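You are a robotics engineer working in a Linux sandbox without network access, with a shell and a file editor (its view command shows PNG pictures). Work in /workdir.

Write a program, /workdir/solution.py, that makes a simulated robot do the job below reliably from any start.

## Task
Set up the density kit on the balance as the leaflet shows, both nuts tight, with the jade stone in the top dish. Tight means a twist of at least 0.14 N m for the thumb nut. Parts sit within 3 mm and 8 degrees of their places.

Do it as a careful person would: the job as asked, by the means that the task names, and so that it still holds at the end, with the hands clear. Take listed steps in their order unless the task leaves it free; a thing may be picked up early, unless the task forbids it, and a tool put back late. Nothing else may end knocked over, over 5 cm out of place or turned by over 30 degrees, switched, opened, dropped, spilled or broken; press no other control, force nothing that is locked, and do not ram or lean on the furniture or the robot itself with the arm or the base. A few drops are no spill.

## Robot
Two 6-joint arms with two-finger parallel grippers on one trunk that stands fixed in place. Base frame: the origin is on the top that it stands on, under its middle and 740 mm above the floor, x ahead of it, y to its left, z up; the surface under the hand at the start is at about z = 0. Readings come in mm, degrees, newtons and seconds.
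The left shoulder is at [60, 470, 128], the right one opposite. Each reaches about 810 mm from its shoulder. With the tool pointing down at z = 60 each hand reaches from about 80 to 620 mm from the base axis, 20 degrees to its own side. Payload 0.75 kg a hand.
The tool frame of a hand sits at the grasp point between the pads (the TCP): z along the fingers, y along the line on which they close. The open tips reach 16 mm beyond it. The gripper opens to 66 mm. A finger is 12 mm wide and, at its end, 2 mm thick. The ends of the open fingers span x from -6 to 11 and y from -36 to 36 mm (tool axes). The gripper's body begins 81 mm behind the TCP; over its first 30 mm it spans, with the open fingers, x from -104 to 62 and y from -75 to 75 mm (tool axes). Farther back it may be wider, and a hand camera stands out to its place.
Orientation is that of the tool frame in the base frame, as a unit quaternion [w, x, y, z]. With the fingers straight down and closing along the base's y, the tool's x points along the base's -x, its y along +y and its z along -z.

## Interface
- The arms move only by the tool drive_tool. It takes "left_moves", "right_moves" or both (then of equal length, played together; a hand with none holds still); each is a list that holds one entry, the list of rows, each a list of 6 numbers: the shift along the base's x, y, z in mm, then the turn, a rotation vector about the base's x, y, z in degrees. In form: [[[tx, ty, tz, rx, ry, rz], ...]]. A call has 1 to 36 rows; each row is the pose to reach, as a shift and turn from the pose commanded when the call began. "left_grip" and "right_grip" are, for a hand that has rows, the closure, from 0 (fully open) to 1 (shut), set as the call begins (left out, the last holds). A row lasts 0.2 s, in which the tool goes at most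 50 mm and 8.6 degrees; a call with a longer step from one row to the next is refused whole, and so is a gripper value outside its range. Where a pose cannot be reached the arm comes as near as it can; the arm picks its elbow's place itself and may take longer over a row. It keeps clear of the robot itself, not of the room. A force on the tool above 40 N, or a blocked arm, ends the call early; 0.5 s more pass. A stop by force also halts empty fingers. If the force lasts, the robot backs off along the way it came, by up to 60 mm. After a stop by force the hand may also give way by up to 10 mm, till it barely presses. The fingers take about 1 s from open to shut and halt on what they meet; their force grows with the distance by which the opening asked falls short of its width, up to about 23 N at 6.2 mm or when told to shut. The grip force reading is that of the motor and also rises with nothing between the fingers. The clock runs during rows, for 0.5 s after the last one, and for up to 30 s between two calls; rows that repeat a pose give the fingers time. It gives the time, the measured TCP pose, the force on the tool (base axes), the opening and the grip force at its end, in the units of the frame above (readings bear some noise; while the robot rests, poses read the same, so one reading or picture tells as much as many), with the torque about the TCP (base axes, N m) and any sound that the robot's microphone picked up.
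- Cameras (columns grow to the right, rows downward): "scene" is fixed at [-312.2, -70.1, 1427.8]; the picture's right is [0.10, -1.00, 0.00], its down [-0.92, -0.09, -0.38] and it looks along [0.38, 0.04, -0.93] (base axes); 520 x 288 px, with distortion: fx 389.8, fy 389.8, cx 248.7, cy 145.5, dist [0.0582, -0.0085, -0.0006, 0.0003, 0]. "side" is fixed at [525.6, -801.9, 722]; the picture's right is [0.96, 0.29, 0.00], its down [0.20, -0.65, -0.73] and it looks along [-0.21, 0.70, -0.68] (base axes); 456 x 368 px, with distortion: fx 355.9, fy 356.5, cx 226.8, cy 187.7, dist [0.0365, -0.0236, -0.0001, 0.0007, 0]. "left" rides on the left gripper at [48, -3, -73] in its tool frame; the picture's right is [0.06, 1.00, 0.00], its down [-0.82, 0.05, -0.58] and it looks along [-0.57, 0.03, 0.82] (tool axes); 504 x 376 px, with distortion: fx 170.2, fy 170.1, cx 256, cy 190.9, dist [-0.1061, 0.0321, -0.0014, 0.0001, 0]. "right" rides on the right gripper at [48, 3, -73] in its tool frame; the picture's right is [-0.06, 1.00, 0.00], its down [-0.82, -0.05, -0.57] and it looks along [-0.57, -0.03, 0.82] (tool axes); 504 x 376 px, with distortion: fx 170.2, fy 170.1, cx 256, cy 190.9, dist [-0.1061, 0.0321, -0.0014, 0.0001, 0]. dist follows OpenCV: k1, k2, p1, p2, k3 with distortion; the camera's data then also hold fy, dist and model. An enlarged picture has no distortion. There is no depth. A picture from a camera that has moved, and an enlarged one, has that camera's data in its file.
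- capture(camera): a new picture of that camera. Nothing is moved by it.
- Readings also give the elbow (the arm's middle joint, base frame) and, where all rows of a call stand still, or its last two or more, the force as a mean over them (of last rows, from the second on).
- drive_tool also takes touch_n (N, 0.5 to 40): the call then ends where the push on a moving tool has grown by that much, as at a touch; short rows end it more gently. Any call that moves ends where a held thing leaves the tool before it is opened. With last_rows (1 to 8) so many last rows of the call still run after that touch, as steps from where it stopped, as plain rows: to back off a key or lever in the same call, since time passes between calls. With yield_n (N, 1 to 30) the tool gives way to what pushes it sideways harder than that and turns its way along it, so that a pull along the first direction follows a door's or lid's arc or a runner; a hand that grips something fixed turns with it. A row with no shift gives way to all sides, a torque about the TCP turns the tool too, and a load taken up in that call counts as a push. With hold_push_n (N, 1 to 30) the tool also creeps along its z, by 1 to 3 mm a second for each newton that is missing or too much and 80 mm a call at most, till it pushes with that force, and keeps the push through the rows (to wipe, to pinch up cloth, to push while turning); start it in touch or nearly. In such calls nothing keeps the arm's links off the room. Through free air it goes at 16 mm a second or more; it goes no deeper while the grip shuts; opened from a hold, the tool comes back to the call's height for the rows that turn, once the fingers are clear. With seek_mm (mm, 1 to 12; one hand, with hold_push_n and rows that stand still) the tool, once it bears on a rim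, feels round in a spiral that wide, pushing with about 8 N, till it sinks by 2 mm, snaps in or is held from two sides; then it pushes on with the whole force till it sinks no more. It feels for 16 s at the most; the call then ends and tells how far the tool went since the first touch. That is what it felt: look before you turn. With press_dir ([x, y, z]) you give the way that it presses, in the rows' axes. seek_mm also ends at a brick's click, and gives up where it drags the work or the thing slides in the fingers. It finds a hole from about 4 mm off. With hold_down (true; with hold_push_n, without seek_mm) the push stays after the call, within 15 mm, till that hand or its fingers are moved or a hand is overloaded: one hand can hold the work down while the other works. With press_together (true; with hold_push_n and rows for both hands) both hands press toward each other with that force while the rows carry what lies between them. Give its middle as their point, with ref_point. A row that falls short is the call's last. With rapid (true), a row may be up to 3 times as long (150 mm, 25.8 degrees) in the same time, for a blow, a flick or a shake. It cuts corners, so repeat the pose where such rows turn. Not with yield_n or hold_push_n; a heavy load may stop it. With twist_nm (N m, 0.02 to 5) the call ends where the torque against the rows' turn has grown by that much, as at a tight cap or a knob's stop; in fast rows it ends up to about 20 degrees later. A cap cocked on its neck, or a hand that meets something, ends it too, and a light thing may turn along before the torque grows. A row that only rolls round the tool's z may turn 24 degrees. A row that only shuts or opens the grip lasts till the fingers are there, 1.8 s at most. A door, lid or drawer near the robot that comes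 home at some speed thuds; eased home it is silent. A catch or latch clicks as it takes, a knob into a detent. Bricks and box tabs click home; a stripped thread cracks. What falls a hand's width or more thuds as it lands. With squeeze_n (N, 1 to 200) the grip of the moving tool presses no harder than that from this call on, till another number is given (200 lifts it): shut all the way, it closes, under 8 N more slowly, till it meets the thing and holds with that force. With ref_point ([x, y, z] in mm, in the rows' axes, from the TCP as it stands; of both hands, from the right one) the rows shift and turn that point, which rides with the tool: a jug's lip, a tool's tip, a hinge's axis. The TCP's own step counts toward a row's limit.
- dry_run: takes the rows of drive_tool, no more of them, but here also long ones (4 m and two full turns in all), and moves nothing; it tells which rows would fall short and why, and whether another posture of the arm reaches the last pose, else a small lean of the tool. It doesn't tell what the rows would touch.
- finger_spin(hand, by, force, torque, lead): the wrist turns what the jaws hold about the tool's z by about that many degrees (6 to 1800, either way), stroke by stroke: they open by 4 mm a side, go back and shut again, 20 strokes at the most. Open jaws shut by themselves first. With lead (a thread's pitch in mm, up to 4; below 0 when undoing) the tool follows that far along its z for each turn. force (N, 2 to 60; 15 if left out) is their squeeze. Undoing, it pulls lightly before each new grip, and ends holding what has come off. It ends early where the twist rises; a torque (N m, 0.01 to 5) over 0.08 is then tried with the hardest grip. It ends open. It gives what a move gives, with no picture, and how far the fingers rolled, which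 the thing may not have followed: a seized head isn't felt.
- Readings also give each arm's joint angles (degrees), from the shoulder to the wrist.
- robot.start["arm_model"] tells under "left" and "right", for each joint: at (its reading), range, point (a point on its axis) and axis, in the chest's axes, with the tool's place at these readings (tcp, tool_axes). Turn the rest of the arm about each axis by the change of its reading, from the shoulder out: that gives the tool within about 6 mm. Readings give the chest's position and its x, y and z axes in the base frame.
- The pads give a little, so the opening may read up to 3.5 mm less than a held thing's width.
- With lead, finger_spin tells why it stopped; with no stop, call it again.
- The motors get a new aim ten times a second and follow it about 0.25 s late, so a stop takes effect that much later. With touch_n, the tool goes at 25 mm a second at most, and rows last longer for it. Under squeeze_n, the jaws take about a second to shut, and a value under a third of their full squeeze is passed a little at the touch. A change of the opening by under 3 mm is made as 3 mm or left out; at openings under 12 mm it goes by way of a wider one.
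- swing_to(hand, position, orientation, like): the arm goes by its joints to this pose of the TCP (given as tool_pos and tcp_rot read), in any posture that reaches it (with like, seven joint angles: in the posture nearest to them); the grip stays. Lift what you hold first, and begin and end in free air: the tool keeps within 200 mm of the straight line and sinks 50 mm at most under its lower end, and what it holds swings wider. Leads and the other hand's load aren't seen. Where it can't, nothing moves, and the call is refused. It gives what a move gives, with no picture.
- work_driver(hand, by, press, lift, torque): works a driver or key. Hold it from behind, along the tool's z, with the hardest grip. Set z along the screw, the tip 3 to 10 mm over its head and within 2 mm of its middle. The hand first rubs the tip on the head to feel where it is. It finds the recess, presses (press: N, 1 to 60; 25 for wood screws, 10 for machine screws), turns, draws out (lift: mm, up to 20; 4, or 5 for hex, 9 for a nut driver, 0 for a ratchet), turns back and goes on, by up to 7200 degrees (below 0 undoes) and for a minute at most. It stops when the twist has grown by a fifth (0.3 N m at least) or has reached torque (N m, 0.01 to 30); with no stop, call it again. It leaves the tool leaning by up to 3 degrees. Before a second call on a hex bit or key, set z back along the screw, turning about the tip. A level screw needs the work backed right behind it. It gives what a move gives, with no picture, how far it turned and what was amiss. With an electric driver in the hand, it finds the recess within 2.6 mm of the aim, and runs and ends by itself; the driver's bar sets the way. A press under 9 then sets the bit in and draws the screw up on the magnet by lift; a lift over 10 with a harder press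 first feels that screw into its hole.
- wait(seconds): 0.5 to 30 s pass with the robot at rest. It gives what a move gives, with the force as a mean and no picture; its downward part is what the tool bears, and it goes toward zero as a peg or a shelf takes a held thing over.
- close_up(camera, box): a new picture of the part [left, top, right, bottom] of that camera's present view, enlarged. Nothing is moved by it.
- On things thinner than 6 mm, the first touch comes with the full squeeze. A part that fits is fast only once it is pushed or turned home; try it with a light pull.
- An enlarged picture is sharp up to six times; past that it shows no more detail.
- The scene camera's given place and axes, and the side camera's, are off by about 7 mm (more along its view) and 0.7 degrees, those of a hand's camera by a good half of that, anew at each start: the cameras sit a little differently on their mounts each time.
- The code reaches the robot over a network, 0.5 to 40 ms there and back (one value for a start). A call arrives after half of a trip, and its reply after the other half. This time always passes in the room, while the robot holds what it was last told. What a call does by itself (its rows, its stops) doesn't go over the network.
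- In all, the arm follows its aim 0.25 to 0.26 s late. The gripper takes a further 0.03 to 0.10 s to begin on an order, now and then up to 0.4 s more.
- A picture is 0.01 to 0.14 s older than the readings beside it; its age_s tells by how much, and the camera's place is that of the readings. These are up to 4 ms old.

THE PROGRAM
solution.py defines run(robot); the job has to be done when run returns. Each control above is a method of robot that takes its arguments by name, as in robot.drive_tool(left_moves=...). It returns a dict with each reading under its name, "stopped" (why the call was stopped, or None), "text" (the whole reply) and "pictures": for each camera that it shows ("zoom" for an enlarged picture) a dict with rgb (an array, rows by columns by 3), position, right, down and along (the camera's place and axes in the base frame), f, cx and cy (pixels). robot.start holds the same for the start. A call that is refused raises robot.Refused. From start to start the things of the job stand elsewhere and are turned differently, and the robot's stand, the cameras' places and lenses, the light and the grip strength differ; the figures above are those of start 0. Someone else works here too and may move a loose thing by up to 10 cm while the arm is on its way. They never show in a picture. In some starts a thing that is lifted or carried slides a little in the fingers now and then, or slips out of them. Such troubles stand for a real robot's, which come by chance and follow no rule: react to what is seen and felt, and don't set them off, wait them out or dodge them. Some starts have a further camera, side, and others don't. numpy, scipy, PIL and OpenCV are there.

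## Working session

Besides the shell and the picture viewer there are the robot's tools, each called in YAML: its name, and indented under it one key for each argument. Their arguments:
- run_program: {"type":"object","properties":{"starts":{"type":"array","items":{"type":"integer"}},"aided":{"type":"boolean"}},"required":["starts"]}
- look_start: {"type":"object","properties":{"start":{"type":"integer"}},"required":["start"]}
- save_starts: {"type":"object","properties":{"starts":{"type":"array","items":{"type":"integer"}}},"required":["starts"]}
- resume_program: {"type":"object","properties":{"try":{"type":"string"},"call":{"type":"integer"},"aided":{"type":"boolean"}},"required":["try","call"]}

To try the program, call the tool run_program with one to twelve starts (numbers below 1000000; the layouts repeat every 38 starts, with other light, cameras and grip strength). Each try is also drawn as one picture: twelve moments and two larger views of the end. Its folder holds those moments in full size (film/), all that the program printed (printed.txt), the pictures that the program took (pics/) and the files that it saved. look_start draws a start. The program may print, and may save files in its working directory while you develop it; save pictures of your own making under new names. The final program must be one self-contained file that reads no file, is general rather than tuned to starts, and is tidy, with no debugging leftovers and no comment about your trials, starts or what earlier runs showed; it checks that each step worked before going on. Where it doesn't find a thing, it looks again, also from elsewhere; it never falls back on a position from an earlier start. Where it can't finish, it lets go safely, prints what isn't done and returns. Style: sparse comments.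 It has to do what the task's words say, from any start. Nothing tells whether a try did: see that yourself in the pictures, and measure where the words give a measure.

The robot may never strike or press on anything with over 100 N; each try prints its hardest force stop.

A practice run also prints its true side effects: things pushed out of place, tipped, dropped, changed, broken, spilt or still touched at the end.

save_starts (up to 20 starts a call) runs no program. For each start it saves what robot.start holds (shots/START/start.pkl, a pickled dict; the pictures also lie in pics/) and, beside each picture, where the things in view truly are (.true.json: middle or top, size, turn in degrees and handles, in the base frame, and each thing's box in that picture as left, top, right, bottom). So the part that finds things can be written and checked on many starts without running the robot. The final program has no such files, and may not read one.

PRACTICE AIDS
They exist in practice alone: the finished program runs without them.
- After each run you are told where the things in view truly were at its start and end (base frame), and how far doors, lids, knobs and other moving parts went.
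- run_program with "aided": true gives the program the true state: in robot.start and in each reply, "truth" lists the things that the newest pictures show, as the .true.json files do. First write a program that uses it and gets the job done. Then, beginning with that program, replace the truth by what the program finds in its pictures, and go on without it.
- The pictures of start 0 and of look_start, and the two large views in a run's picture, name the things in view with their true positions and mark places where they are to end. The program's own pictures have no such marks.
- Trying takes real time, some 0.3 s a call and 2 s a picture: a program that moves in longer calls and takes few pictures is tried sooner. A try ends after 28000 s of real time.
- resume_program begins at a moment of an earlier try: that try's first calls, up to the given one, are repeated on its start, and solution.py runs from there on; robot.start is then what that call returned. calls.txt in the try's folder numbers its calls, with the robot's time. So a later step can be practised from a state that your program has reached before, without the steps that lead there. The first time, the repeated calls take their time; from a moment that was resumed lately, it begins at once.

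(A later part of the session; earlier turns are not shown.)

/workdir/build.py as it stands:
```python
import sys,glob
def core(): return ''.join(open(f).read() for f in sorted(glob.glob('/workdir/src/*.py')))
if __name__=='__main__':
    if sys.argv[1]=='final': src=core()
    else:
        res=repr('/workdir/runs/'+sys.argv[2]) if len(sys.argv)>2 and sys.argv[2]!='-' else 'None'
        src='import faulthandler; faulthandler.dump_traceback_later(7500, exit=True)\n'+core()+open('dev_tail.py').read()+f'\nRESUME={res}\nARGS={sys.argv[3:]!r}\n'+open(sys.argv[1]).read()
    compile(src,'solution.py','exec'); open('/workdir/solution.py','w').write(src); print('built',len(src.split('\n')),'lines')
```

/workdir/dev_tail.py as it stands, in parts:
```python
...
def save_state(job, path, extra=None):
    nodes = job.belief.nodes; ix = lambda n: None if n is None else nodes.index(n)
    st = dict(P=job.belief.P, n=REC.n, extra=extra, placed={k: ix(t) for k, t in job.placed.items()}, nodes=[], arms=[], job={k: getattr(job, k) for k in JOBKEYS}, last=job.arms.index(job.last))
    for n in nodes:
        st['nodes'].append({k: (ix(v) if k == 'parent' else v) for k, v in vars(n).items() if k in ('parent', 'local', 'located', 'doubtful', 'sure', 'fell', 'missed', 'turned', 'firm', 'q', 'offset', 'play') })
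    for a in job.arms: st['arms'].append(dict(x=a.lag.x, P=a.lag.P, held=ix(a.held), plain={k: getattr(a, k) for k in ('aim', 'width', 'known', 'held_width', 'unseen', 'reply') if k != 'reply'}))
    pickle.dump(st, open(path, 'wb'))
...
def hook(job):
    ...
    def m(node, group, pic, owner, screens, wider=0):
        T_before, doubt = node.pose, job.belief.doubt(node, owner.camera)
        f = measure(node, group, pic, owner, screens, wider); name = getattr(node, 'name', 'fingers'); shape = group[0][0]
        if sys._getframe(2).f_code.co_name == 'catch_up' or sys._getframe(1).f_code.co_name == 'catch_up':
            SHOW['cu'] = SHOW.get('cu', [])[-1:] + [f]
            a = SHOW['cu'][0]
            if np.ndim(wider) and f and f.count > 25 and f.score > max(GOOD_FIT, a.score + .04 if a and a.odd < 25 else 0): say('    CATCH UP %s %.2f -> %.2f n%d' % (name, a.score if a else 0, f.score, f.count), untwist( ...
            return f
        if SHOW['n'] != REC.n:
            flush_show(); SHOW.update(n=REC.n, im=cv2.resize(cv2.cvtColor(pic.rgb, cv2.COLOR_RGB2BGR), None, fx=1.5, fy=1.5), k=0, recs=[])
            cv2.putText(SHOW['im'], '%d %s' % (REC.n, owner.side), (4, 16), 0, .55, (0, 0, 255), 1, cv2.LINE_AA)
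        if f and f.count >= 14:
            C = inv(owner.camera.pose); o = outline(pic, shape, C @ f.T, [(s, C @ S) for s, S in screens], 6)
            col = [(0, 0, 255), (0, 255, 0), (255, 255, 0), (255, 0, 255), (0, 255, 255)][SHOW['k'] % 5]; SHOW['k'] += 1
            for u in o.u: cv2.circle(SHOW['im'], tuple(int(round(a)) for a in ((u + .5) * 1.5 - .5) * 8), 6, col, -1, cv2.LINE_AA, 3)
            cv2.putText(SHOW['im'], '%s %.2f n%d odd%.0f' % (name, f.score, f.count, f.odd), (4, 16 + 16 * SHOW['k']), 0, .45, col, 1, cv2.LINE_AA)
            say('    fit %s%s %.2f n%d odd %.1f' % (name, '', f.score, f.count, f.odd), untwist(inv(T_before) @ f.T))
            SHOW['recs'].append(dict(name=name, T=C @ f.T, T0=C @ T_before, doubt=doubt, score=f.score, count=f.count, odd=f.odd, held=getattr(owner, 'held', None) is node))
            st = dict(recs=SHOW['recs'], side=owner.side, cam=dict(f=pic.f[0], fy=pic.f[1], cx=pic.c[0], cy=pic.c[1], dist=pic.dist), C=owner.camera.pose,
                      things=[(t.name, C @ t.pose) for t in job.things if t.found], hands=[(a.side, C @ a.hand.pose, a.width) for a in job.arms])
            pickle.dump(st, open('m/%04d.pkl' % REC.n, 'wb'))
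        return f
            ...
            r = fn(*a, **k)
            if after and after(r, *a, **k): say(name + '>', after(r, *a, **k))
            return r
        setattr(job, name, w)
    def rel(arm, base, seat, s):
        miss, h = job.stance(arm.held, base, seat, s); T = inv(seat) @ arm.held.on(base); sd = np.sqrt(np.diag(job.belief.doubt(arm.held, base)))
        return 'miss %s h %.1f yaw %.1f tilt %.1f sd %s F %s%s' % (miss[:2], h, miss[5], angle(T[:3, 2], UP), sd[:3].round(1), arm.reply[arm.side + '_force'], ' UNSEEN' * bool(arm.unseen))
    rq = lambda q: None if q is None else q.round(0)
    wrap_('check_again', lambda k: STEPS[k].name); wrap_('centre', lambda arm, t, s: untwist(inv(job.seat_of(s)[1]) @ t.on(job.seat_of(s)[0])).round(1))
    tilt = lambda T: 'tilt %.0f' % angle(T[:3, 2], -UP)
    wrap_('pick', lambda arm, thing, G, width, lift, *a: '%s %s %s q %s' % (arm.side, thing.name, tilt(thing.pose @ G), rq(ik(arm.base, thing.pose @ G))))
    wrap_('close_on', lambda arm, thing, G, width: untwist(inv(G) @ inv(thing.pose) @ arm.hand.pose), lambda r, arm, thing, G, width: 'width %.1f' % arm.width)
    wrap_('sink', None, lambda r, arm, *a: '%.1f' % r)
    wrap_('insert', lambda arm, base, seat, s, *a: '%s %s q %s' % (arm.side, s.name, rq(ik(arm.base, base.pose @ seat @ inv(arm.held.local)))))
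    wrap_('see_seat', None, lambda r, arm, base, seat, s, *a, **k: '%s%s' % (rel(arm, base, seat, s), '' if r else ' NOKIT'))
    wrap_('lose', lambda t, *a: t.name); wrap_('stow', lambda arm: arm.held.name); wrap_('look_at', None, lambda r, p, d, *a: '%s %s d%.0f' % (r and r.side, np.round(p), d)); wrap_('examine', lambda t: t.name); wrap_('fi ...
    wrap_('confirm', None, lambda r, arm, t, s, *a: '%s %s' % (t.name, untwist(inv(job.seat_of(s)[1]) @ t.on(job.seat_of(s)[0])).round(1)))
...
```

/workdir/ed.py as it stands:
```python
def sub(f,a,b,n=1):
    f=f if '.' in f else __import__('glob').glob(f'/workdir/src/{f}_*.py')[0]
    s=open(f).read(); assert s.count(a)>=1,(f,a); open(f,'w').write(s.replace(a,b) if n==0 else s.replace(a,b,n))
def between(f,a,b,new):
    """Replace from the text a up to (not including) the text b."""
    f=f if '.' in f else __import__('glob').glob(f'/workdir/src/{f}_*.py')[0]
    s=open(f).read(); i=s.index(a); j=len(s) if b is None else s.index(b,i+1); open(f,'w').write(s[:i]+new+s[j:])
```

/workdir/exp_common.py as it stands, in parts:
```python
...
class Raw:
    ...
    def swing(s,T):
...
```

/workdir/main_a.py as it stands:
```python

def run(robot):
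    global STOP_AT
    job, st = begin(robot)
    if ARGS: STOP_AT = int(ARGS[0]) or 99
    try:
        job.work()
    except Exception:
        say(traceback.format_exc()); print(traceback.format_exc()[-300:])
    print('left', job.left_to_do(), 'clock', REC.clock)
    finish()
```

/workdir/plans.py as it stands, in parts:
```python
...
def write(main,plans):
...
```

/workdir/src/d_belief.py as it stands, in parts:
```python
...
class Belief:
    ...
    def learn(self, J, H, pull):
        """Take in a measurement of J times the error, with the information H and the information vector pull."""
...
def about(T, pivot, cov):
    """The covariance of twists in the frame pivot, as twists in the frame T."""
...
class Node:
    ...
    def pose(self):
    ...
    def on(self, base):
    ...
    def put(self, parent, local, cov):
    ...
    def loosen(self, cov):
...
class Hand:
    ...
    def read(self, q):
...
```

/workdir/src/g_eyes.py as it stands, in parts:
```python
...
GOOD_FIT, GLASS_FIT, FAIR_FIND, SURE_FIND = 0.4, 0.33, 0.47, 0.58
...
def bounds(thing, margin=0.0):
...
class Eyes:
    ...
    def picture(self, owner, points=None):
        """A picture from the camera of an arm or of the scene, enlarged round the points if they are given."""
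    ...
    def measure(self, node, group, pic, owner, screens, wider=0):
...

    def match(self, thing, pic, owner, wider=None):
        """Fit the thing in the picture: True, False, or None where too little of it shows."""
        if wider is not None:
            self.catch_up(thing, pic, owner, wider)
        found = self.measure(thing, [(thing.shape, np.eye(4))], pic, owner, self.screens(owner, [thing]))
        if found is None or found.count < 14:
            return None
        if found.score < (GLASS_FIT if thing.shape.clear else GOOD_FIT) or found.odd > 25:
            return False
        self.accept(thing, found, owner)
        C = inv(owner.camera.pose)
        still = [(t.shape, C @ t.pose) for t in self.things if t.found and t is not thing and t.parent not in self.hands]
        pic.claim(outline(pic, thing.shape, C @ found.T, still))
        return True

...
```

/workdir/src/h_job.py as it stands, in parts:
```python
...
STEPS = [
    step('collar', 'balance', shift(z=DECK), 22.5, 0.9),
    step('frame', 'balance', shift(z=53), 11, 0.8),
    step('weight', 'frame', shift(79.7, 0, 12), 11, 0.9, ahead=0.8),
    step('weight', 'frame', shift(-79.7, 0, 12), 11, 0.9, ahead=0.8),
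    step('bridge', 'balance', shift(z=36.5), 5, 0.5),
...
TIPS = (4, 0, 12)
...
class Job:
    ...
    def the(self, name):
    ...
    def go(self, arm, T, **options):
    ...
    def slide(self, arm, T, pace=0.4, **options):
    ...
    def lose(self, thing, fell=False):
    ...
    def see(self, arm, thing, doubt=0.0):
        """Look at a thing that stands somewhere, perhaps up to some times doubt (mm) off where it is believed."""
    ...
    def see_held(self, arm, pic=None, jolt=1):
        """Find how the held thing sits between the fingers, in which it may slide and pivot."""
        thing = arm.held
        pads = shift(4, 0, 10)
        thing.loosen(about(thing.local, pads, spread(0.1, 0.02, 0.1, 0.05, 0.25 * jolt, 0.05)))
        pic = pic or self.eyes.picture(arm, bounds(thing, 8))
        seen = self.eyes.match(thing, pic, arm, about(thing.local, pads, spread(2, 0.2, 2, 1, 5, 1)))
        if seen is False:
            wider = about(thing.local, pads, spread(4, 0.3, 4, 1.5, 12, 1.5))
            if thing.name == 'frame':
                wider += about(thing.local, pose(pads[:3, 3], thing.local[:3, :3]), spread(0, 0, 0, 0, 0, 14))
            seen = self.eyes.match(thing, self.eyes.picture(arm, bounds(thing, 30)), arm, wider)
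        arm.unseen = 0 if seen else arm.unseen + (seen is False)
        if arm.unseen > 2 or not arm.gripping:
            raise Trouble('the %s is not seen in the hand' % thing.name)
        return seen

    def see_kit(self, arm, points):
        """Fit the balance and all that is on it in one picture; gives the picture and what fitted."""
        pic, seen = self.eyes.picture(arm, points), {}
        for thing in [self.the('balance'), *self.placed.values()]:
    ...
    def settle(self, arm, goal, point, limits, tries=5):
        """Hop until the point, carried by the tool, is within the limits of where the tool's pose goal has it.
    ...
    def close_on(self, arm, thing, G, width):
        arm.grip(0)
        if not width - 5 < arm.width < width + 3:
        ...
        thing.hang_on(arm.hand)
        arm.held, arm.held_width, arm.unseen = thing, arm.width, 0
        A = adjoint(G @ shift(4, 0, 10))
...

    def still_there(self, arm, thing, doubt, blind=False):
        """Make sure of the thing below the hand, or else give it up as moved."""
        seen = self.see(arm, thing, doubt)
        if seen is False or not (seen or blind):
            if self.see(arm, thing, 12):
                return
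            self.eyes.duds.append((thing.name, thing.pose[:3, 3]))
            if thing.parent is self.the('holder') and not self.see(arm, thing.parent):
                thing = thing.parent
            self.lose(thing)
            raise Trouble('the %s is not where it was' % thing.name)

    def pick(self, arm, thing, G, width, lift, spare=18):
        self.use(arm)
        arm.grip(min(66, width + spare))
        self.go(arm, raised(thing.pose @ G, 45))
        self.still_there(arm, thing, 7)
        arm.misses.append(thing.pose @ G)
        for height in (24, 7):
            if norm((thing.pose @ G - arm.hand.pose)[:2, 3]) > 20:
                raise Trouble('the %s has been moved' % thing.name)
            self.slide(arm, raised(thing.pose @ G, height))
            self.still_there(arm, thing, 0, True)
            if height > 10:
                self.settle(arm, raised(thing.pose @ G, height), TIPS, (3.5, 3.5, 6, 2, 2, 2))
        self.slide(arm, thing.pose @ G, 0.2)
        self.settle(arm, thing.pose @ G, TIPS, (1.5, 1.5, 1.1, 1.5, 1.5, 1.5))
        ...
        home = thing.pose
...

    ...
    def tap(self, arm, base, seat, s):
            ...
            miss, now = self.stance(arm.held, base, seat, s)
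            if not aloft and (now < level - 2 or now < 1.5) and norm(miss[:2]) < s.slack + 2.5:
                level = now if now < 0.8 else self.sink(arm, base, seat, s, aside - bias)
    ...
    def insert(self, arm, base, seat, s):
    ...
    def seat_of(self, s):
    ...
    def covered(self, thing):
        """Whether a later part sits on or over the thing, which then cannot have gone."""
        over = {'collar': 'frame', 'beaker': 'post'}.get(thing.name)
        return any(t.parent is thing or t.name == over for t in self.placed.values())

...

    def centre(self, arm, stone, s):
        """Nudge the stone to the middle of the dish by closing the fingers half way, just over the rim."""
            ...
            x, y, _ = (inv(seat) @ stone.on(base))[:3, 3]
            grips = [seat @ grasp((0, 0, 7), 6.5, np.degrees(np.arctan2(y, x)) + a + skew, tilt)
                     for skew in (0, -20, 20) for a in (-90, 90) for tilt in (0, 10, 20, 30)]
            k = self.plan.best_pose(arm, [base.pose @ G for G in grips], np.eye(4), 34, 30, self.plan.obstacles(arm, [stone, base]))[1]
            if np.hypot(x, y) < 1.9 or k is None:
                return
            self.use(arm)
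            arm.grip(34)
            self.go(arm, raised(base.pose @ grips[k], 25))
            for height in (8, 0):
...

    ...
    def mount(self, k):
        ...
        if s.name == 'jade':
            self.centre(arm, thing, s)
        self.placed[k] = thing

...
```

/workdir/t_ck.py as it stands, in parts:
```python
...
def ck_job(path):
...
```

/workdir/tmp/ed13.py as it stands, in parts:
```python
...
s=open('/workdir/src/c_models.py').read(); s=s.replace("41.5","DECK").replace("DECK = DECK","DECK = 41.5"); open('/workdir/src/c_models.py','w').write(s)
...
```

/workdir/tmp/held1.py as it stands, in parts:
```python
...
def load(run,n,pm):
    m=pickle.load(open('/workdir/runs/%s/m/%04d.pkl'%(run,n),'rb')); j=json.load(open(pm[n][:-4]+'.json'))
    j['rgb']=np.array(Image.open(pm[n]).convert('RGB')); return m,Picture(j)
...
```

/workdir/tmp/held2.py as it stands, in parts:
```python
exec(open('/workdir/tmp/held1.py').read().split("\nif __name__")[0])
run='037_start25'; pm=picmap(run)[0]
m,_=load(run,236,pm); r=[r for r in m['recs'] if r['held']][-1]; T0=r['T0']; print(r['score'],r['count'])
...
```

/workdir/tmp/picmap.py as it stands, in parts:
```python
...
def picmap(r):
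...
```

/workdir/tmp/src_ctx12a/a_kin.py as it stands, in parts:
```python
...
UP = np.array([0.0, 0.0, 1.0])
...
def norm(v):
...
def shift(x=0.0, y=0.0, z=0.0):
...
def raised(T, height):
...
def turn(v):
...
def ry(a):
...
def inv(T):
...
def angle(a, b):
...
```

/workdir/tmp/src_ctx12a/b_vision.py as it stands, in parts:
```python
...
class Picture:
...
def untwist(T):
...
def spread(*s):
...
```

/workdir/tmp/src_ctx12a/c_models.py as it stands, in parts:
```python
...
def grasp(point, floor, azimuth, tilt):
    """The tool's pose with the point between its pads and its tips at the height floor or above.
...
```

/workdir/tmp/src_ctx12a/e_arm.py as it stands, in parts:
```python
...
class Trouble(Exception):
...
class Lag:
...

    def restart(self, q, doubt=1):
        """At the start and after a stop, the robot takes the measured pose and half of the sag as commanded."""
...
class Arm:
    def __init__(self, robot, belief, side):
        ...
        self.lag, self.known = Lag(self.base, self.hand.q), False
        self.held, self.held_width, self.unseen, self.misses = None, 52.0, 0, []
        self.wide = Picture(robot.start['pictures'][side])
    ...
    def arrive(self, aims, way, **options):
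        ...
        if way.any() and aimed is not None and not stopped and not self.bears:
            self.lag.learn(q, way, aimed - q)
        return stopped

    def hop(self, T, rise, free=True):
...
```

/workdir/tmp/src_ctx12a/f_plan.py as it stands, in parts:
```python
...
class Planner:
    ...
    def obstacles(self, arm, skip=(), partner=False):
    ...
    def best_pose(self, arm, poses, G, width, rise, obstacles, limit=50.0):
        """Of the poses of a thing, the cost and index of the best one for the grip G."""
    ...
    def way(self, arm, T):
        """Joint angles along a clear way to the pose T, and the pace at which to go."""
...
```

View /workdir/tmp/a.png

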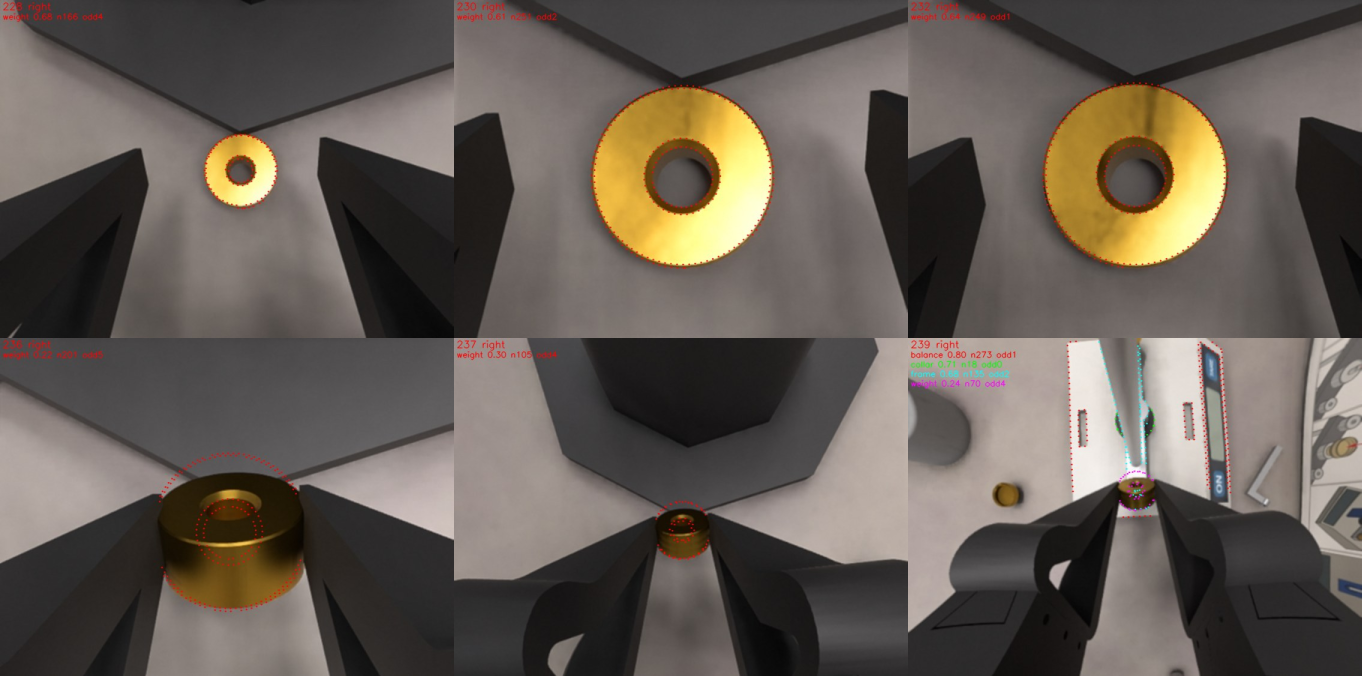

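```bash
cd /workdir; cp -r src tmp/src_ctx13_0; cat > tmp/e13a.py <<'E'
import sys; sys.path.insert(0,'/workdir')
from ed import *
sub('e','''    def restart(self, q, doubt=1):''','''    def correct(self, aim):
        """Hand the offset over to the pose reckoned as commanded, so that it stays small."""
        offset = self.x[self.OFFSET]
        self.x[self.OFFSET] = 0
        return pose(offset[:3]) @ aim @ turn(offset[3:])

    def restart(self, q, doubt=1):''')
sub('e','''            self.lag.learn(q, way, aimed - q)
''','''            self.lag.learn(q, way, aimed - q)
            self.aim = self.lag.correct(self.aim)
''')
sub('e','''self.held, self.held_width, self.unseen, self.misses = None, 52.0, 0, []''','''self.held, self.held_width, self.held_axis, self.unseen, self.misses = None, 52.0, UP, 0, []''')
sub('g','''    def match(self, thing, pic, owner, wider=None):''','''    def swing(self, thing, pic, arm, pads, slack):
        """Turn the held thing about the line between the pads, if it fits clearly better that way."""
        home, screens = thing.local, self.screens(arm, [thing])
        best = GOOD_FIT, home
        for a in (0, -25, 25, -50, 50, -75, 75):
            thing.local = pads @ ry(a) @ inv(pads) @ home
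            found = self.measure(thing, [(thing.shape, np.eye(4))], pic, arm, screens, about(thing.local, pads, slack))
            if found and found.count > 25 and found.score - 0.12 * bool(a) > best[0]:
                best = found.score - 0.12 * bool(a), inv(arm.hand.pose) @ found.T if a else home
        thing.local = best[1]

    def match(self, thing, pic, owner, wider=None):''')
sub('h','''            wider = about(thing.local, pads, spread(4, 0.3, 4, 1.5, 12, 1.5))
            if thing.name == 'frame':
                wider += about(thing.local, pose(pads[:3, 3], thing.local[:3, :3]), spread(0, 0, 0, 0, 0, 14))
            seen = self.eyes.match(thing, self.eyes.picture(arm, bounds(thing, 30)), arm, wider)
''','''            pic, slack = self.eyes.picture(arm, bounds(thing, 30)), spread(4, 0.3, 4, 1.5, 10, 1.5)
            self.eyes.swing(thing, pic, arm, pads, slack)
            wider = about(thing.local, pads, slack)
            if thing.name == 'frame':
                wider += about(thing.local, pose(pads[:3, 3], thing.local[:3, :3]), spread(0, 0, 0, 0, 0, 14))
            thing.loosen(wider / 16)
            seen = self.eyes.match(thing, pic, arm, wider)
''')
sub('h','''            raise Trouble('the %s is not seen in the hand' % thing.name)
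        return seen
''','''            raise Trouble('the %s is not seen in the hand' % thing.name)
        if angle(thing.local[:3, 2], arm.held_axis) > 15:
            arm.held_axis = thing.local[:3, 2]
            raise Trouble('the %s has turned in the fingers' % thing.name)
        return seen
''')
sub('h','''arm.held, arm.held_width, arm.unseen = thing, arm.width, 0''','''arm.held, arm.held_width, arm.held_axis, arm.unseen = thing, arm.width, thing.local[:3, 2], 0''')
sub('h','''        self.go(arm, raised(thing.pose @ G, 45))
        self.still_there(arm, thing, 7)
        arm.misses.append(thing.pose @ G)
        for height in (24, 7):
            if norm((thing.pose @ G - arm.hand.pose)[:2, 3]) > 20:
                raise Trouble('the %s has been moved' % thing.name)
            self.slide(arm, raised(thing.pose @ G, height))
            self.still_there(arm, thing, 0, True)
            if height > 10:
                self.settle(arm, raised(thing.pose @ G, height), TIPS, (3.5, 3.5, 6, 2, 2, 2))
''','''        self.go(arm, raised(thing.pose @ G, 45))
        self.still_there(arm, thing, 7)
        arm.misses.append(thing.pose @ G)
        for height in (24, 7):
            self.slide(arm, raised(thing.pose @ G, height))
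            self.still_there(arm, thing, 0, True)
            if height > 10:
                self.settle(arm, raised(thing.pose @ G, height), TIPS, (3.5, 3.5, 6, 2, 2, 2))
''')
sub('h','''        seen = self.see(arm, thing, doubt)
        if seen is False or not (seen or blind):
            if self.see(arm, thing, 12):
                return
            self.eyes.duds.append((thing.name, thing.pose[:3, 3]))
            if thing.parent is self.the('holder') and not self.see(arm, thing.parent):
                thing = thing.parent
            self.lose(thing)
            raise Trouble('the %s is not where it was' % thing.name)
''','''        before, seen = thing.middle, self.see(arm, thing, doubt)
        if (seen is False or not (seen or blind)) and not self.see(arm, thing, 12):
            self.eyes.duds.append((thing.name, thing.pose[:3, 3]))
            if thing.parent is self.the('holder') and not self.see(arm, thing.parent):
                thing = thing.parent
            self.lose(thing)
            raise Trouble('the %s is not where it was' % thing.name)
        if norm(thing.middle - before) > 20:
            raise Trouble('the %s has been moved' % thing.name)
''')
sub('h','''            if not aloft and (now < level - 2 or now < 1.5)''','''            if arm.bears and now > s.gate + 7:
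                break
            if not aloft and (now < level - 2 or now < 1.5)''')
sub('h','''        """Whether a later part sits on or over the thing, which then cannot have gone."""
        over = {'collar': 'frame', 'beaker': 'post'}.get(thing.name)
        return any(t.parent is thing or t.name == over for t in self.placed.values())''','''        """Whether a later part is still seen on or over the thing, which then cannot have gone."""
        over = {'collar': 'frame', 'beaker': 'post'}.get(thing.name)
        return any((t.parent is thing or t.name == over) and t.missed < 5 for t in self.placed.values())''')
E
python3 tmp/e13a.py; sed -i "s/'held_width', 'unseen', 'reply')/'held_width', 'held_axis', 'unseen', 'reply')/" dev_tail.py; tail -32 runs/037_start29/log.txt | grep -v "    fit" | cut -c1-150; awk '/STEP \(13/{f=1} f' runs/037_start29/log.txt | grep -E "jade|centre|dish|settle" | cut -c1-130
```

```text
 898  4259 see_kit> frame [ 0.03  0.02 -0.65 -0.26 -0.04 -1.97]
 898  4259 confirm> jade [ -2.9   1.7  -0.1   0.   -0.  -30. ]
 898  4259 centre [ -2.9   1.7  -0.1   0.   -0.  -30. ]
 898  4259 CHECKPOINT 14_898 call 898
 898  4259 === STEP inspect clock 1448.6
 900  4267 see_kit> frame [ 0.04 -0.09 -0.74 -0.49 -0.07 -1.88]
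 901  4275 END clock 1460.6 cpu 186
 834  4121 === STEP (13, 'jade') clock 1384.3
 867  4136 pick left jade tilt 40 q [ -57.    4.  141.   22.   71. -161.]
 870  4147     fit jade 0.55 n52 odd 2.5 [-0.4  -0.34 -1.62 -0.02  0.18 -0.05]
 872  4150     fit jade 0.49 n98 odd 1.0 [-0.39 -0.46  0.52 -0.21  0.06 -0.01]
 872  4150 settle> True [ 0.34 -0.35 -0.26 -0.16 -0.23  0.01]
 874  4153     fit jade 0.44 n95 odd 3.3 [ 1.18  0.3  -0.55 -0.03  0.16  0.01]
 875  4155 settle> True [-0.15 -0.29  0.58 -0.38 -0.11 -0.18]
 878  4162     fit jade 0.55 n68 odd 4.7 [ 1.48  0.19 -0.82  0.07  0.87  0.01]
 878  4162 insert left jade q [-69.  22.  66.  10.  51. -15.]
 881  4181     fit dish 0.58 n144 odd 1.2 [-0.19 -0.37 -0.14  0.15  0.    0.04]
 881  4181     fit jade 0.78 n20 odd 0.4 [ 0.07 -0.03 -0.2  -0.02  0.59 -0.02]
 882  4188     fit dish 0.57 n404 odd 1.0 [-0.3   0.19  0.38  0.09  0.07  0.02]
 882  4188     fit jade 0.62 n57 odd 0.4 [-0.09  0.16  0.03  0.07  0.49  0.04]
 884  4198     fit dish 0.53 n360 odd 0.2 [-0.02  0.02  0.09 -0.01 -0.15 -0.  ]
 884  4198     fit jade 0.57 n65 odd 0.5 [-0.3   0.13  0.08 -0.02  0.18 -0.  ]
 889  4225 settle> True [-0.03  1.11 -1.01  0.04 -0.06 -0.3 ]
 890  4227     fit dish 0.54 n317 odd 0.2 [-0.06  0.03  0.14  0.   -0.13  0.  ]
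 890  4227     CATCH UP jade 0.45 -> 0.51 n66 [ 0.57 -0.26 -0.16 -1.29  0.64 -0.18]
 890  4227     fit jade 0.54 n65 odd 0.5 [-0.1  -0.05  0.05 -0.73 -0.05  0.02]
 893  4246 settle> True [-0.57 -0.11  0.38  0.05  0.32  0.01]
 898  4258     fit dish 0.57 n242 odd 0.4 [ 0.08 -0.19  0.09 -0.    0.05  0.  ]
 898  4259     fit jade 0.67 n33 odd 2.0 [-3.55  0.01  0.05  0.06 -0.05  0.  ]
 898  4259 confirm> jade [ -2.9   1.7  -0.1   0.   -0.  -30. ]
 898  4259 centre [ -2.9   1.7  -0.1   0.   -0.  -30. ]
 900  4267     fit dish 0.59 n96 odd 0.8 [ 0.34  0.2  -0.04 -0.03  0.21  0.  ]
 900  4267     fit jade 0.42 n15 odd 1.1 [ 0.16  0.04 -0.54 -0.04  0.05  0.03]
```

```bash
cd /workdir; python3 build.py main_a.py - 0; cat > tmp/cen.py <<'E'
import sys; sys.path.insert(0,'/workdir')
exec(open('/workdir/t_ck.py').read().split("\nif __name__")[0])
import glob
for p in sorted(glob.glob('runs/037_*/ck_14_*.pkl')):
    job=ck_job(p); stone=job.the('jade'); base,seat=job.seat_of(STEPS[13]); row=[]
    for d in range(0,180,30):
        grips=[seat@grasp((0,0,7),6.5,d+a+skew,tilt) for skew in (0,-20,20) for a in (-90,90) for tilt in (0,10,20,30)]
        row.append(''.join('-' if job.plan.best_pose(arm,[base.pose@G for G in grips],np.eye(4),34,30,job.plan.obstacles(arm,[stone,base]))[1] is None else arm.side[0] for arm in job.arms))
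    print(p[9:16],row,(inv(seat)@stone.on(base))[:2,3].round(1), base.pose[:3,3].round(0))
E
python3 tmp/cen.py; grep -n "def dish_shape" -A12 src/c_models.py;  grep -n "def jade_shape" -A12 src/c_models.py; grep -n "'jade'" src/c_models.py; grep -n "def grasp" -A8 src/*.py
```

```text
built 2787 lines
start20 ['lr', 'lr', 'lr', 'lr', 'lr', 'lr'] [ 0.9 -1.1] [341.  -4. 203.]
start21 ['-r', '-r', '-r', '-r', '-r', '-r'] [ 0.7 -0.6] [ 334. -125.  202.]
start22 ['lr', 'lr', 'lr', 'l-', 'l-', 'l-'] [-0.1  0.3] [372.  43. 202.]
start23 ['-r', 'lr', 'lr', 'lr', 'l-', 'lr'] [ 0.8 -1.4] [361. -11. 202.]
start24 ['lr', 'lr', 'lr', 'lr', 'lr', 'lr'] [0.3 0.8] [220. -57. 203.]
start26 ['lr', '-r', '-r', 'lr', 'lr', 'lr'] [1.4 0.9] [260. -93. 202.]
start28 ['-r', '-r', '-r', '-r', '-r', '-r'] [1.8 0.6] [ 338. -109.  202.]
start29 ['-r', 'lr', 'lr', 'lr', '-r', '-r'] [-2.9  1.7] [300. -87. 202.]
start30 ['-r', '-r', '-r', '-r', '-r', '-r'] [0.7 1.2] [387. -50. 203.]
start31 ['lr', 'lr', 'lr', 'lr', 'lr', 'lr'] [1.4 0.7] [275. -12. 203.]
239:    'jade': round_kind(turned((10.5, 0), (10.5, 6), (9.2, 10), (6, 12.9), (0, 14), smooth=(1, 2, 3)),
src/c_models.py:157:def grasp(point, floor, azimuth, tilt):
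src/c_models.py-158-    """The tool's pose with the point between its pads and its tips at the height floor or above.
src/c_models.py-159-
src/c_models.py-160-    The tool points toward the azimuth as it tilts, with its camera on the low side."""
src/c_models.py-161-    t = np.radians(abs(tilt))
src/c_models.py-162-    depth = np.clip((point[2] - floor - 5.5 * np.sin(t)) / np.cos(t), 2.6, 12)
src/c_models.py-163-    height = max(point[2], floor + 5.5 * np.sin(t) + depth * np.cos(t))
src/c_models.py-164-    return shift(point[0], point[1], height) @ rz(azimuth) @ ry(180 - tilt) @ shift(-4, 0, depth - 16)
src/c_models.py-165-
```

```bash
cd /workdir; cat > tmp/e13b.py <<'E'
import sys; sys.path.insert(0,'/workdir')
from ed import *
sub('h','def centre(self, arm, stone, s):','def centre(self, stone, s):')
sub('h','self.centre(arm, thing, s)','self.centre(thing, s)')
sub('h','''            grips = [seat @ grasp((0, 0, 7), 6.5, np.degrees(np.arctan2(y, x)) + a + skew, tilt)
                     for skew in (0, -20, 20) for a in (-90, 90) for tilt in (0, 10, 20, 30)]
            k = self.plan.best_pose(arm, [base.pose @ G for G in grips], np.eye(4), 34, 30, self.plan.obstacles(arm, [stone, base]))[1]
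            if np.hypot(x, y) < 1.9 or k is None:
                return
''','''            grips = [seat @ grasp((0, 0, 7), 6.5, np.degrees(np.arctan2(y, x)) + a + skew, tilt)
                     for skew in (0, -20, 20) for a in (-90, 90) for tilt in (0, 10, 20, 30)]
            poses, obstacles = [base.pose @ G for G in grips], self.plan.obstacles(self.last, [stone, base])
            _, k, arm = min(((*self.plan.best_pose(a, poses, np.eye(4), 34, 30, obstacles), a) for a in self.arms),
                            key=lambda option: option[0] + 3 * (option[2] is not self.last))
            if np.hypot(x, y) < 1.9 or k is None:
                return
''')
E
python3 tmp/e13b.py; sed -i "s/wrap_('centre', lambda arm, t, s:/wrap_('centre', lambda t, s:/" dev_tail.py
sed -i "s/if sys._getframe(2).f_code.co_name == 'catch_up' or/if sys._getframe(1).f_code.co_name == 'swing': say('    SWING', name, f and '%.2f n%d' % (f.score, f.count)); return f\n        if sys._getframe(2).f_code.co_name == 'catch_up' or/" dev_tail.py
cat > tmp/held3.py <<'E'
import sys; sys.path.insert(0,'/workdir'); sys.path.insert(0,'/workdir/tmp')
exec(open('/workdir/t_ck.py').read().split("\nif __name__")[0])
from picmap import picmap
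import json,glob,random,time
from PIL import Image
np.set_printoptions(precision=1,suppress=True,linewidth=200)
def load(run,n,pm):
    m=pickle.load(open('/workdir/runs/%s/m/%04d.pkl'%(run,n),'rb')); j=json.load(open(pm[n][:-4]+'.json'))
    j['rgb']=np.array(Image.open(pm[n]).convert('RGB')); return m,Picture(j)
def trial(run,n,pm,T0=None,off=np.eye(4)):
    job=ck_job(sorted(glob.glob('runs/%s/ck_0_*.pkl'%run))[0]); m,_=load(run,n,pm); r=[r for r in m['recs'] if r['held']][-1]
    arm=job.arms[m['side']=='right']; H=[h for h in m['hands'] if h[0]==m['side']][0]
    for t in job.things: t.located=False
    arm.camera.local=inv(H[1]); arm.width=arm.held_width=H[2]; th=job.the(r['name']); th.located=True
    true=inv(H[1])@r['T'] if T0 is None else inv(H[1])@r['T0']; pads=shift(4,0,10)
    th.put(arm.hand,pads@off@inv(pads)@true,spread(.3,.3,.3,.3,.3,.3)); arm.held=th; arm.held_axis=th.local[:3,2]
    job.eyes.picture=lambda *a:load(run,n,pm)[1]
    t=time.time()
    try: res=Job.see_held(job,arm)
    except Trouble as e: res=str(e)[-21:]
    return r['name'],res,untwist(inv(pads)@th.local@inv(true)@pads),round(time.time()-t,1)
if __name__=='__main__':
    pm=picmap('037_start25')[0]
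    print(trial('037_start25',237,pm,1))
    random.seed(1)
    for run in ('037_start20','037_start23'):
        pm=picmap(run)[0]; done=set()
        for f in sorted(glob.glob('runs/%s/m/*.pkl'%run)):
            m=pickle.load(open(f,'rb')); r=[r for r in m['recs'] if r['held']]
            if r and r[-1]['score']>.5 and len(m['recs'])==1 and r[-1]['name'] not in done:
                done.add(r[-1]['name']); n=int(f[-8:-4])
                for a in (0,random.choice((-40,40))):
                    off=shift(random.uniform(-3,3),0,random.choice((-6,6)))@ry(a)
                    print(run[-2:],n,a,*trial(run,n,pm,None,off))
E
python3 build.py main_a.py - 4; sed -n 1,30p t_plan.py | cut -c1-200; timeout 500 python3 tmp/held3.py
```

```text
built 2790 lines
exec(open('off.py').read())
import glob
class Mock:
    """Perfect kinematic robot, no pictures."""
    Refused=KeyError
    def __init__(s,i): s.start=pickle.load(open(f'shots/{i}/start.pkl','rb'))
def all_truth(i):
    f=sorted(glob.glob(f'runs/*_start{i}/survey.pkl')); T=pickle.load(open(f[-1],'rb'))['truth'] if f else []
    for t in truth(i):
        if not any(u['name']==t['name'] and norm(np.subtract(u['centre'],t['centre']))<15 for u in T): T.append(t)
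    return T
def mock_job(i,post=0):
    job=Job(Mock(i)); set_truth(job,all_truth(i),post); job.rows=0; job.txt=''
    F=dict(pickle.load(open(f'tmp/found{i}.pkl','rb')))
    d=(job.the('balance').pose-F['balance'])[:3,3]
    for n in ('leaflet','post'):
        t=job.the(n)
        if n in F and (n=='post' or not t.found): t.put(None,pose(d)@F[n],np.eye(6)); t.located=True
    for arm in job.arms:
        def follow(path,pace=1,arm=arm,**k): arm.hand.read(path[-1]); job.rows+=len(path)
        def grip(w,sq=0,arm=arm,**k): arm.width=w or arm.width
        def meets(T,arm=arm): return norm((T[:3,3]-arm.base)[:2])<235 and T[2,3]<125 and min(gap(s,S,ROOM[3],np.eye(4),99) for s,S in gripper(T,10)[:1])<24
        arm.follow,arm.grip,arm.relax,arm.meets_itself=follow,grip,lambda:None,meets
    job.see=lambda *a,**k:True; job.see_held=job.see; job.see_seat=job.see; job.settle=job.see; job.confirm=job.see
    def close_on(arm,thing,G,width): arm.width=arm.held_width=width; thing.hang_on(arm.hand); arm.held=thing
    job.close_on=close_on
    def insert(arm,base,seat,s,*a):
        T=base.pose@seat@inv(arm.held.local)
        job.go(arm,raised(T,s.gate+22)); job.slide(arm,T); q=arm.q
        job.txt+='>%s%.0f(%.1f)'%(arm.side[0],angle(T[:3,2],-UP)*np.sign(-T[2,0]+1e-3),strain(arm,q))
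('weight', True, array([ 0., -0., -0.,  0.,  0.,  0.]), 0.0)
20 70 0 collar True [ 0.4  0.  -6.   0.   0.   0. ] 0.0
20 70 -40 collar True [ -1.5   0.    6.   -0.  -40.   -0. ] 0.0
20 100 0 frame True [-0.2  0.   6.   0.   0.   0. ] 0.0
20 100 40 frame True [ 1.7  0.  -6.   0.  40.   0. ] 0.0
20 129 0 weight True [-2.8  0.   6.   0.   0.   0. ] 0.0
20 129 40 weight True [-0.4  0.  -6.   0.  40.  -0. ] 0.0
20 188 0 bridge True [-1.4  0.  -6.   0.   0.   0. ] 0.0
20 188 40 bridge True [ 0.5  0.  -6.  -0.  40.   0. ] 0.0
20 282 0 beaker True [-2.8  0.  -6.   0.   0.   0. ] 0.0
20 282 40 beaker True [ 0.9  0.  -6.   0.  40.  -0. ] 0.0
20 319 0 post True [1.1 0.  6.  0.  0.  0. ] 0.0
20 319 40 post True [ 1.4  0.  -6.   0.  40.   0. ] 0.0
20 375 0 thermometer True [ 2.6  0.  -6.   0.   0.   0. ] 0.0
20 375 40 thermometer True [-0.9  0.  -6.   0.  40.  -0. ] 0.0
20 409 0 bar True [ 2.7  0.  -6.   0.   0.   0. ] 0.0
20 409 40 bar True [-0.5  0.  -6.  -0.  40.   0. ] 0.0
20 457 0 nut True [0.8 0.  6.  0.  0.  0. ] 0.0
20 457 -40 nut True [ -2.3   0.    6.   -0.  -40.   -0. ] 0.0
20 739 0 hanger True [ 0.  0. -6.  0.  0.  0.] 0.0
20 739 40 hanger True [-1.2  0.   6.   0.  40.  -0. ] 0.0
20 776 0 dish True [ 0.5  0.  -6.   0.   0.   0. ] 0.0
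20 776 40 dish True [-0.1  0.   6.   0.  40.   0. ] 0.0
20 801 0 jade True [ 1. -0.  6.  0.  0.  0.] 0.0
20 801 40 jade True [ 0.3 -0.   6.  -0.  40.  -0. ] 0.0
23 55 0 collar True [-0.4  0.  -6.   0.   0.   0. ] 0.0
23 55 -40 collar True [  1.7   0.    6.   -0.  -40.   -0. ] 0.0
23 84 0 frame True [-0.1 -0.  -6.   0.   0.   0. ] 0.0
23 84 40 frame True [-0.2 -0.   6.   0.  40.  -0. ] 0.0
23 114 0 weight True [ 0.9  0.  -6.   0.   0.   0. ] 0.0
23 114 40 weight True [ 0.  0. -6.  0. 40. -0.] 0.0
23 171 0 bridge True [ 0.2 -0.  -6.   0.   0.   0. ] 0.0
23 171 -40 bridge True [ -0.6  -0.    6.   -0.  -40.    0. ] 0.0
23 216 0 beaker True [-0.2  0.   6.   0.   0.   0. ] 0.0
23 216 40 beaker True [ 1.  0. -6.  0. 40. -0.] 0.0
23 272 0 post True [ 1.7 -0.  -6.   0.   0.   0. ] 0.0
23 272 40 post True [ 0.1 -0.  -6.   0.  40.   0. ] 0.0
23 326 0 thermometer True [2.7 0.  6.  0.  0.  0. ] 0.0
23 326 40 thermometer True [ 2.2  0.  -6.   0.  40.   0. ] 0.0
23 361 0 bar True [-0.1 -0.   6.   0.   0.   0. ] 0.0
23 361 40 bar True [-0.5 -0.  -6.   0.  40.   0. ] 0.0
23 402 0 nut True [-0.3  0.  -6.   0.   0.   0. ] 0.0
23 402 40 nut True [ 1.8  0.  -6.   0.  40.  -0. ] 0.0
23 796 0 hanger True [ 2.2 -0.   6.   0.   0.   0. ] 0.0
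23 796 -40 hanger True [ -2.8  -0.   -6.    0.  -40.   -0. ] 0.0
23 864 0 dish True [2.2 0.  6.  0.  0.  0. ] 0.0
23 864 -40 dish True [ -2.9   0.    6.   -0.  -40.   -0. ] 0.0
23 910 0 jade True [-1.4 -0.  -6.   0.   0.   0. ] 0.0
23 910 -40 jade True [ -0.9  -0.   -6.   -0.  -40.    0. ] 0.0
```

```bash
cd /workdir; python3 - <<'E'
s=open('tmp/held3.py').read()
s=s.replace("job=ck_job(sorted(glob.glob('runs/%s/ck_0_*.pkl'%run))[0]);","job=Job(SimpleNamespace(start=pickle.load(open('runs/%s/start.pkl'%run,'rb'))));")
open('tmp/held3.py','w').write(s)
E
timeout 550 python3 tmp/held3.py
```

```text
('weight', 'turned in the fingers', array([ -1. ,   0. ,   5.2,   0.2, -52.1,   0.3]), 0.8)
20 70 0 collar True [ 0.4  0.  -6.   0.  -0.  -0. ] 0.8
20 70 -40 collar turned in the fingers [-0.2 -0.1  1.1  0.1  1.8  0. ] 2.4
20 100 0 frame True [-0.2  0.   6.   0.   0.   0. ] 0.4
20 100 40 frame turned in the fingers [-0.8  0.1  1.1 -0.1  0.5  0. ] 1.8
20 129 0 weight True [-2.8 -0.   6.   0.  -0.  -0. ] 0.4
20 129 40 weight True [-0.4 -0.  -6.  -0.  40.1  0. ] 0.3
20 188 0 bridge True [-1.3 -0.  -5.9  0.  -0.1 -0. ] 0.5
20 188 40 bridge turned in the fingers [ 0.2  0.   0.6  0.  -0.1 -0. ] 1.9
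20 282 0 beaker True [-2.6 -0.1 -6.  -0.1 -0.3  0. ] 0.4
20 282 40 beaker False [ 0.9  0.  -6.   0.  40.  -0. ] 1.5
20 319 0 post True [ 1.1 -0.   6.   0.   0.1  0. ] 0.2
20 319 40 post True [ 1.4 -0.  -5.9  0.  40.1  0. ] 0.2
20 375 0 thermometer True [ 2.5  0.  -5.9  0.   0.1 -0. ] 0.2
20 375 40 thermometer turned in the fingers [  6.2   0.8 -12.4   1.  -16.4  -0.5] 1.3
20 409 0 bar True [ 2.7  0.  -6.   0.1  0.1 -0. ] 0.3
20 409 40 bar turned in the fingers [ 1.6  0.  -0.6  0.4  1.8 -0. ] 1.4
20 457 0 nut True [0.7 0.  6.  0.  0.  0. ] 0.6
20 457 -40 nut turned in the fingers [-0.  -0.   0.1  0.2 -0.1  0. ] 1.9
20 739 0 hanger True [ 0.1  0.  -6.  -0.  -0.   0. ] 0.3
20 739 40 hanger turned in the fingers [-0.   0.   0.1 -0.  -0.   0. ] 1.3
20 776 0 dish True [ 0.6  0.  -6.   0.  -0.  -0. ] 0.9
20 776 40 dish turned in the fingers [ 0.1  0.  -0.2  0.   0.1 -0. ] 2.2
20 801 0 jade True [ 1. -0.  6. -0. -0.  0.] 0.3
20 801 40 jade True [ 0.2  0.   6.   0.  40.  -0. ] 0.3
23 55 0 collar True [-0.3  0.  -6.   0.  -0.  -0. ] 0.8
23 55 -40 collar turned in the fingers [-0.1 -0.   0.1  0.7 -1.  -0.1] 2.5
23 84 0 frame True [-0.1 -0.1 -5.9 -0.1  0.   0. ] 0.4
23 84 40 frame False [-0.2 -0.   6.   0.  40.  -0. ] 1.6
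23 114 0 weight True [ 0.9 -0.  -6.   0.  -0.1 -0. ] 0.4
23 114 40 weight True [ 0.  -0.  -6.  -0.  40.1  0. ] 0.3
23 171 0 bridge True [ 0.3 -0.  -5.9 -0.  -0.  -0. ] 0.5
23 171 -40 bridge turned in the fingers [ 0.2  0.   0.4  0.  -0.3  0. ] 3.3
23 216 0 beaker True [-0.3 -0.   6.  -0.   0.1  0. ] 0.4
23 216 40 beaker turned in the fingers [-0.  -0.1  0.  -0.3 -0.5  0. ] 1.6
23 272 0 post True [ 1.7  0.  -6.   0.  -0.  -0. ] 0.3
23 272 40 post turned in the fingers [ -2.    0.3 -10.2   0.9 -16.3  -0.6] 1.0
23 326 0 thermometer True [ 2.8 -0.   5.9 -0.  -0.2  0. ] 0.2
23 326 40 thermometer turned in the fingers [  7.7   0.7 -10.7   0.9 -23.4  -0.2] 1.3
23 361 0 bar True [-0.1  0.   6.  -0.   0.   0. ] 0.3
23 361 40 bar turned in the fingers [ 0.1  0.  -0.6  0.2  2.3  0.4] 1.2
23 402 0 nut True [-0.2 -0.  -6.  -0.  -0.1  0. ] 0.6
23 402 40 nut turned in the fingers [ 3.8 -0.  -3.6 -0.6  5.2  0.4] 1.6
23 796 0 hanger True [ 2.  -0.   6.  -0.   0.1  0. ] 0.3
23 796 -40 hanger turned in the fingers [-0. -0.  0. -0.  0.  0.] 1.3
23 864 0 dish True [ 2.2  0.   6.   0.   0.  -0. ] 0.5
23 864 -40 dish False [ -2.9   0.    6.   -0.  -40.   -0. ] 2.6
23 910 0 jade True [-1.4 -0.  -6.  -0.   0.1  0. ] 0.3
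23 910 -40 jade True [  2.3  -0.    1.3  -0.4 -45.1   0. ] 1.1
```

```bash
cd /workdir; sed -i "s/arm.camera.local=inv(H\[1\]);/arm.camera.put(arm.hand,inv(H[1]),spread(*[.02]*6));/" tmp/held3.py; timeout 550 python3 tmp/held3.py | awk '{print}' | sed 's/turned in the fingers/TURNED/' | cut -c1-90
```

```text
('weight', 'TURNED', array([ -1. ,  -0. ,   5.2,   0.1, -52.1,   0.2]), 0.6)
20 70 0 collar True [ 0.1  0.  -0.3  0.1 -0.  -0. ] 0.2
20 70 -40 collar TURNED [-0.  -0.   0.1  0.  -0.1  0. ] 1.2
20 100 0 frame True [ 0.1  0.1  0.9 -0.1 -0.1  0. ] 0.3
20 100 40 frame TURNED [ 0.1  0.  -0.   0.  -0.   0. ] 1.6
20 129 0 weight True [-0.1 -0.   0.3  0.  -0.1  0. ] 0.2
20 129 40 weight True [ 0.9  0.5 -3.7 -0.1 44.6  0.6] 0.1
20 188 0 bridge True [ 0.1 -0.  -0.1 -0.  -0.   0. ] 0.3
20 188 40 bridge TURNED [-0.  0.  0.  0.  0. -0.] 1.5
20 282 0 beaker True [ 0.   0.  -0.1 -0.  -0.  -0. ] 0.3
20 282 40 beaker TURNED [-0.  0.  0. -0. -0.  0.] 1.3
20 319 0 post True [ 0.5 -0.1  0.9  0.4  5.6  0.4] 0.1
20 319 40 post True [ 2.6  0.1 -4.8  0.1 33.4  0. ] 0.1
20 375 0 thermometer True [ 2.6  0.3 -5.8  0.3 -5.7 -0.1] 0.2
20 375 40 thermometer TURNED [  5.1   0.4  -8.1   1.  -21.4  -0.4] 0.9
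20 409 0 bar True [-0.   0.  -0.2  0.3  0.2 -0.1] 0.3
20 409 40 bar TURNED [-0.1  0.  -0.1  0.2  0.2 -0.1] 1.1
20 457 0 nut True [-0.2 -0.   0.4  0.2 -0.   0. ] 0.2
20 457 -40 nut TURNED [-0.  -0.   0.1  0.3 -0.1 -0. ] 1.2
20 739 0 hanger True [ 0.1  0.  -0.5 -0.  -0.1  0. ] 0.3
20 739 40 hanger True [-4.   0.1  4.9 -0.5 37.3  0.7] 0.2
20 776 0 dish True [ 0.2  0.  -0.4  0.   0.4  0. ] 0.3
20 776 40 dish TURNED [ 0. -0. -0.  0.  0. -0.] 1.5
20 801 0 jade True [-0.  -0.   0.3 -0.1 -0.8  0.1] 0.1
20 801 40 jade TURNED [-0.  -0.   0.1 -0.2 -0.1  0.1] 0.7
23 55 0 collar True [ 0.3  0.1 -1.3  0.  -1.8 -0. ] 0.2
23 55 -40 collar TURNED [-0.  -0.   0.1  0.1 -0.1  0. ] 1.3
23 84 0 frame True [ 0.3 -0.2 -1.7  0.2 -0.1  0.1] 0.2
23 84 40 frame TURNED [-0.5  0.   0.6 -0.1  0.3 -0.1] 1.3
23 114 0 weight True [-0.   0.   0.1  0.  -0.3 -0. ] 0.2
23 114 40 weight True [ 0.5  0.7 -4.8  0.4 36.5 -0. ] 0.1
23 171 0 bridge True [ 0.1 -0.  -0.2 -0.   0.  -0. ] 0.3
23 171 -40 bridge TURNED [-0.  0.  0. -0. -0.  0.] 2.0
23 216 0 beaker True [-0.   0.   0.2 -0.  -0.   0. ] 0.2
23 216 40 beaker TURNED [ 0.  0. -0. -0. -0. -0.] 1.3
23 272 0 post True [ -1.7   0.2  -5.2   0.2 -12.1  -0.8] 0.2
23 272 40 post TURNED [ -1.8   0.2  -7.    1.  -13.9  -0.5] 1.0
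23 326 0 thermometer True [-0.6 -0.   1.1 -0.   0.5  0. ] 0.2
23 326 40 thermometer TURNED [  4.2   0.4  -6.1   0.8 -19.6  -0.1] 0.8
23 361 0 bar True [-0.2 -0.1  0.6 -0.1 -0.2 -0. ] 0.2
23 361 40 bar TURNED [-0.  0.  0. -0. -0.  0.] 1.0
23 402 0 nut True [-0.   0.   0.1 -0.  -0.1  0. ] 0.2
23 402 40 nut TURNED [ 0.7  0.1 -1.7 -0.6  5.1  0.5] 1.2
23 796 0 hanger True [-0.2 -0.   0.6 -0.   0.2  0. ] 0.2
23 796 -40 hanger TURNED [-0.  0.  0. -0.  0.  0.] 1.3
23 864 0 dish True [-0.1  0.   0.3 -0.  -0.1  0. ] 0.3
23 864 -40 dish False [ -2.9   0.    6.   -0.  -40.   -0. ] 1.9
23 910 0 jade True [ 0.  -0.  -0.3 -0.1  1.4  0.1] 0.1
23 910 -40 jade TURNED [-0.   0.  -0.1  0.   1.2 -0. ] 0.7
```

```bash
cd /workdir; cp -r src tmp/src_ctx13a; python3 build.py main_a.py - 5
```

```text
built 2790 lines
```

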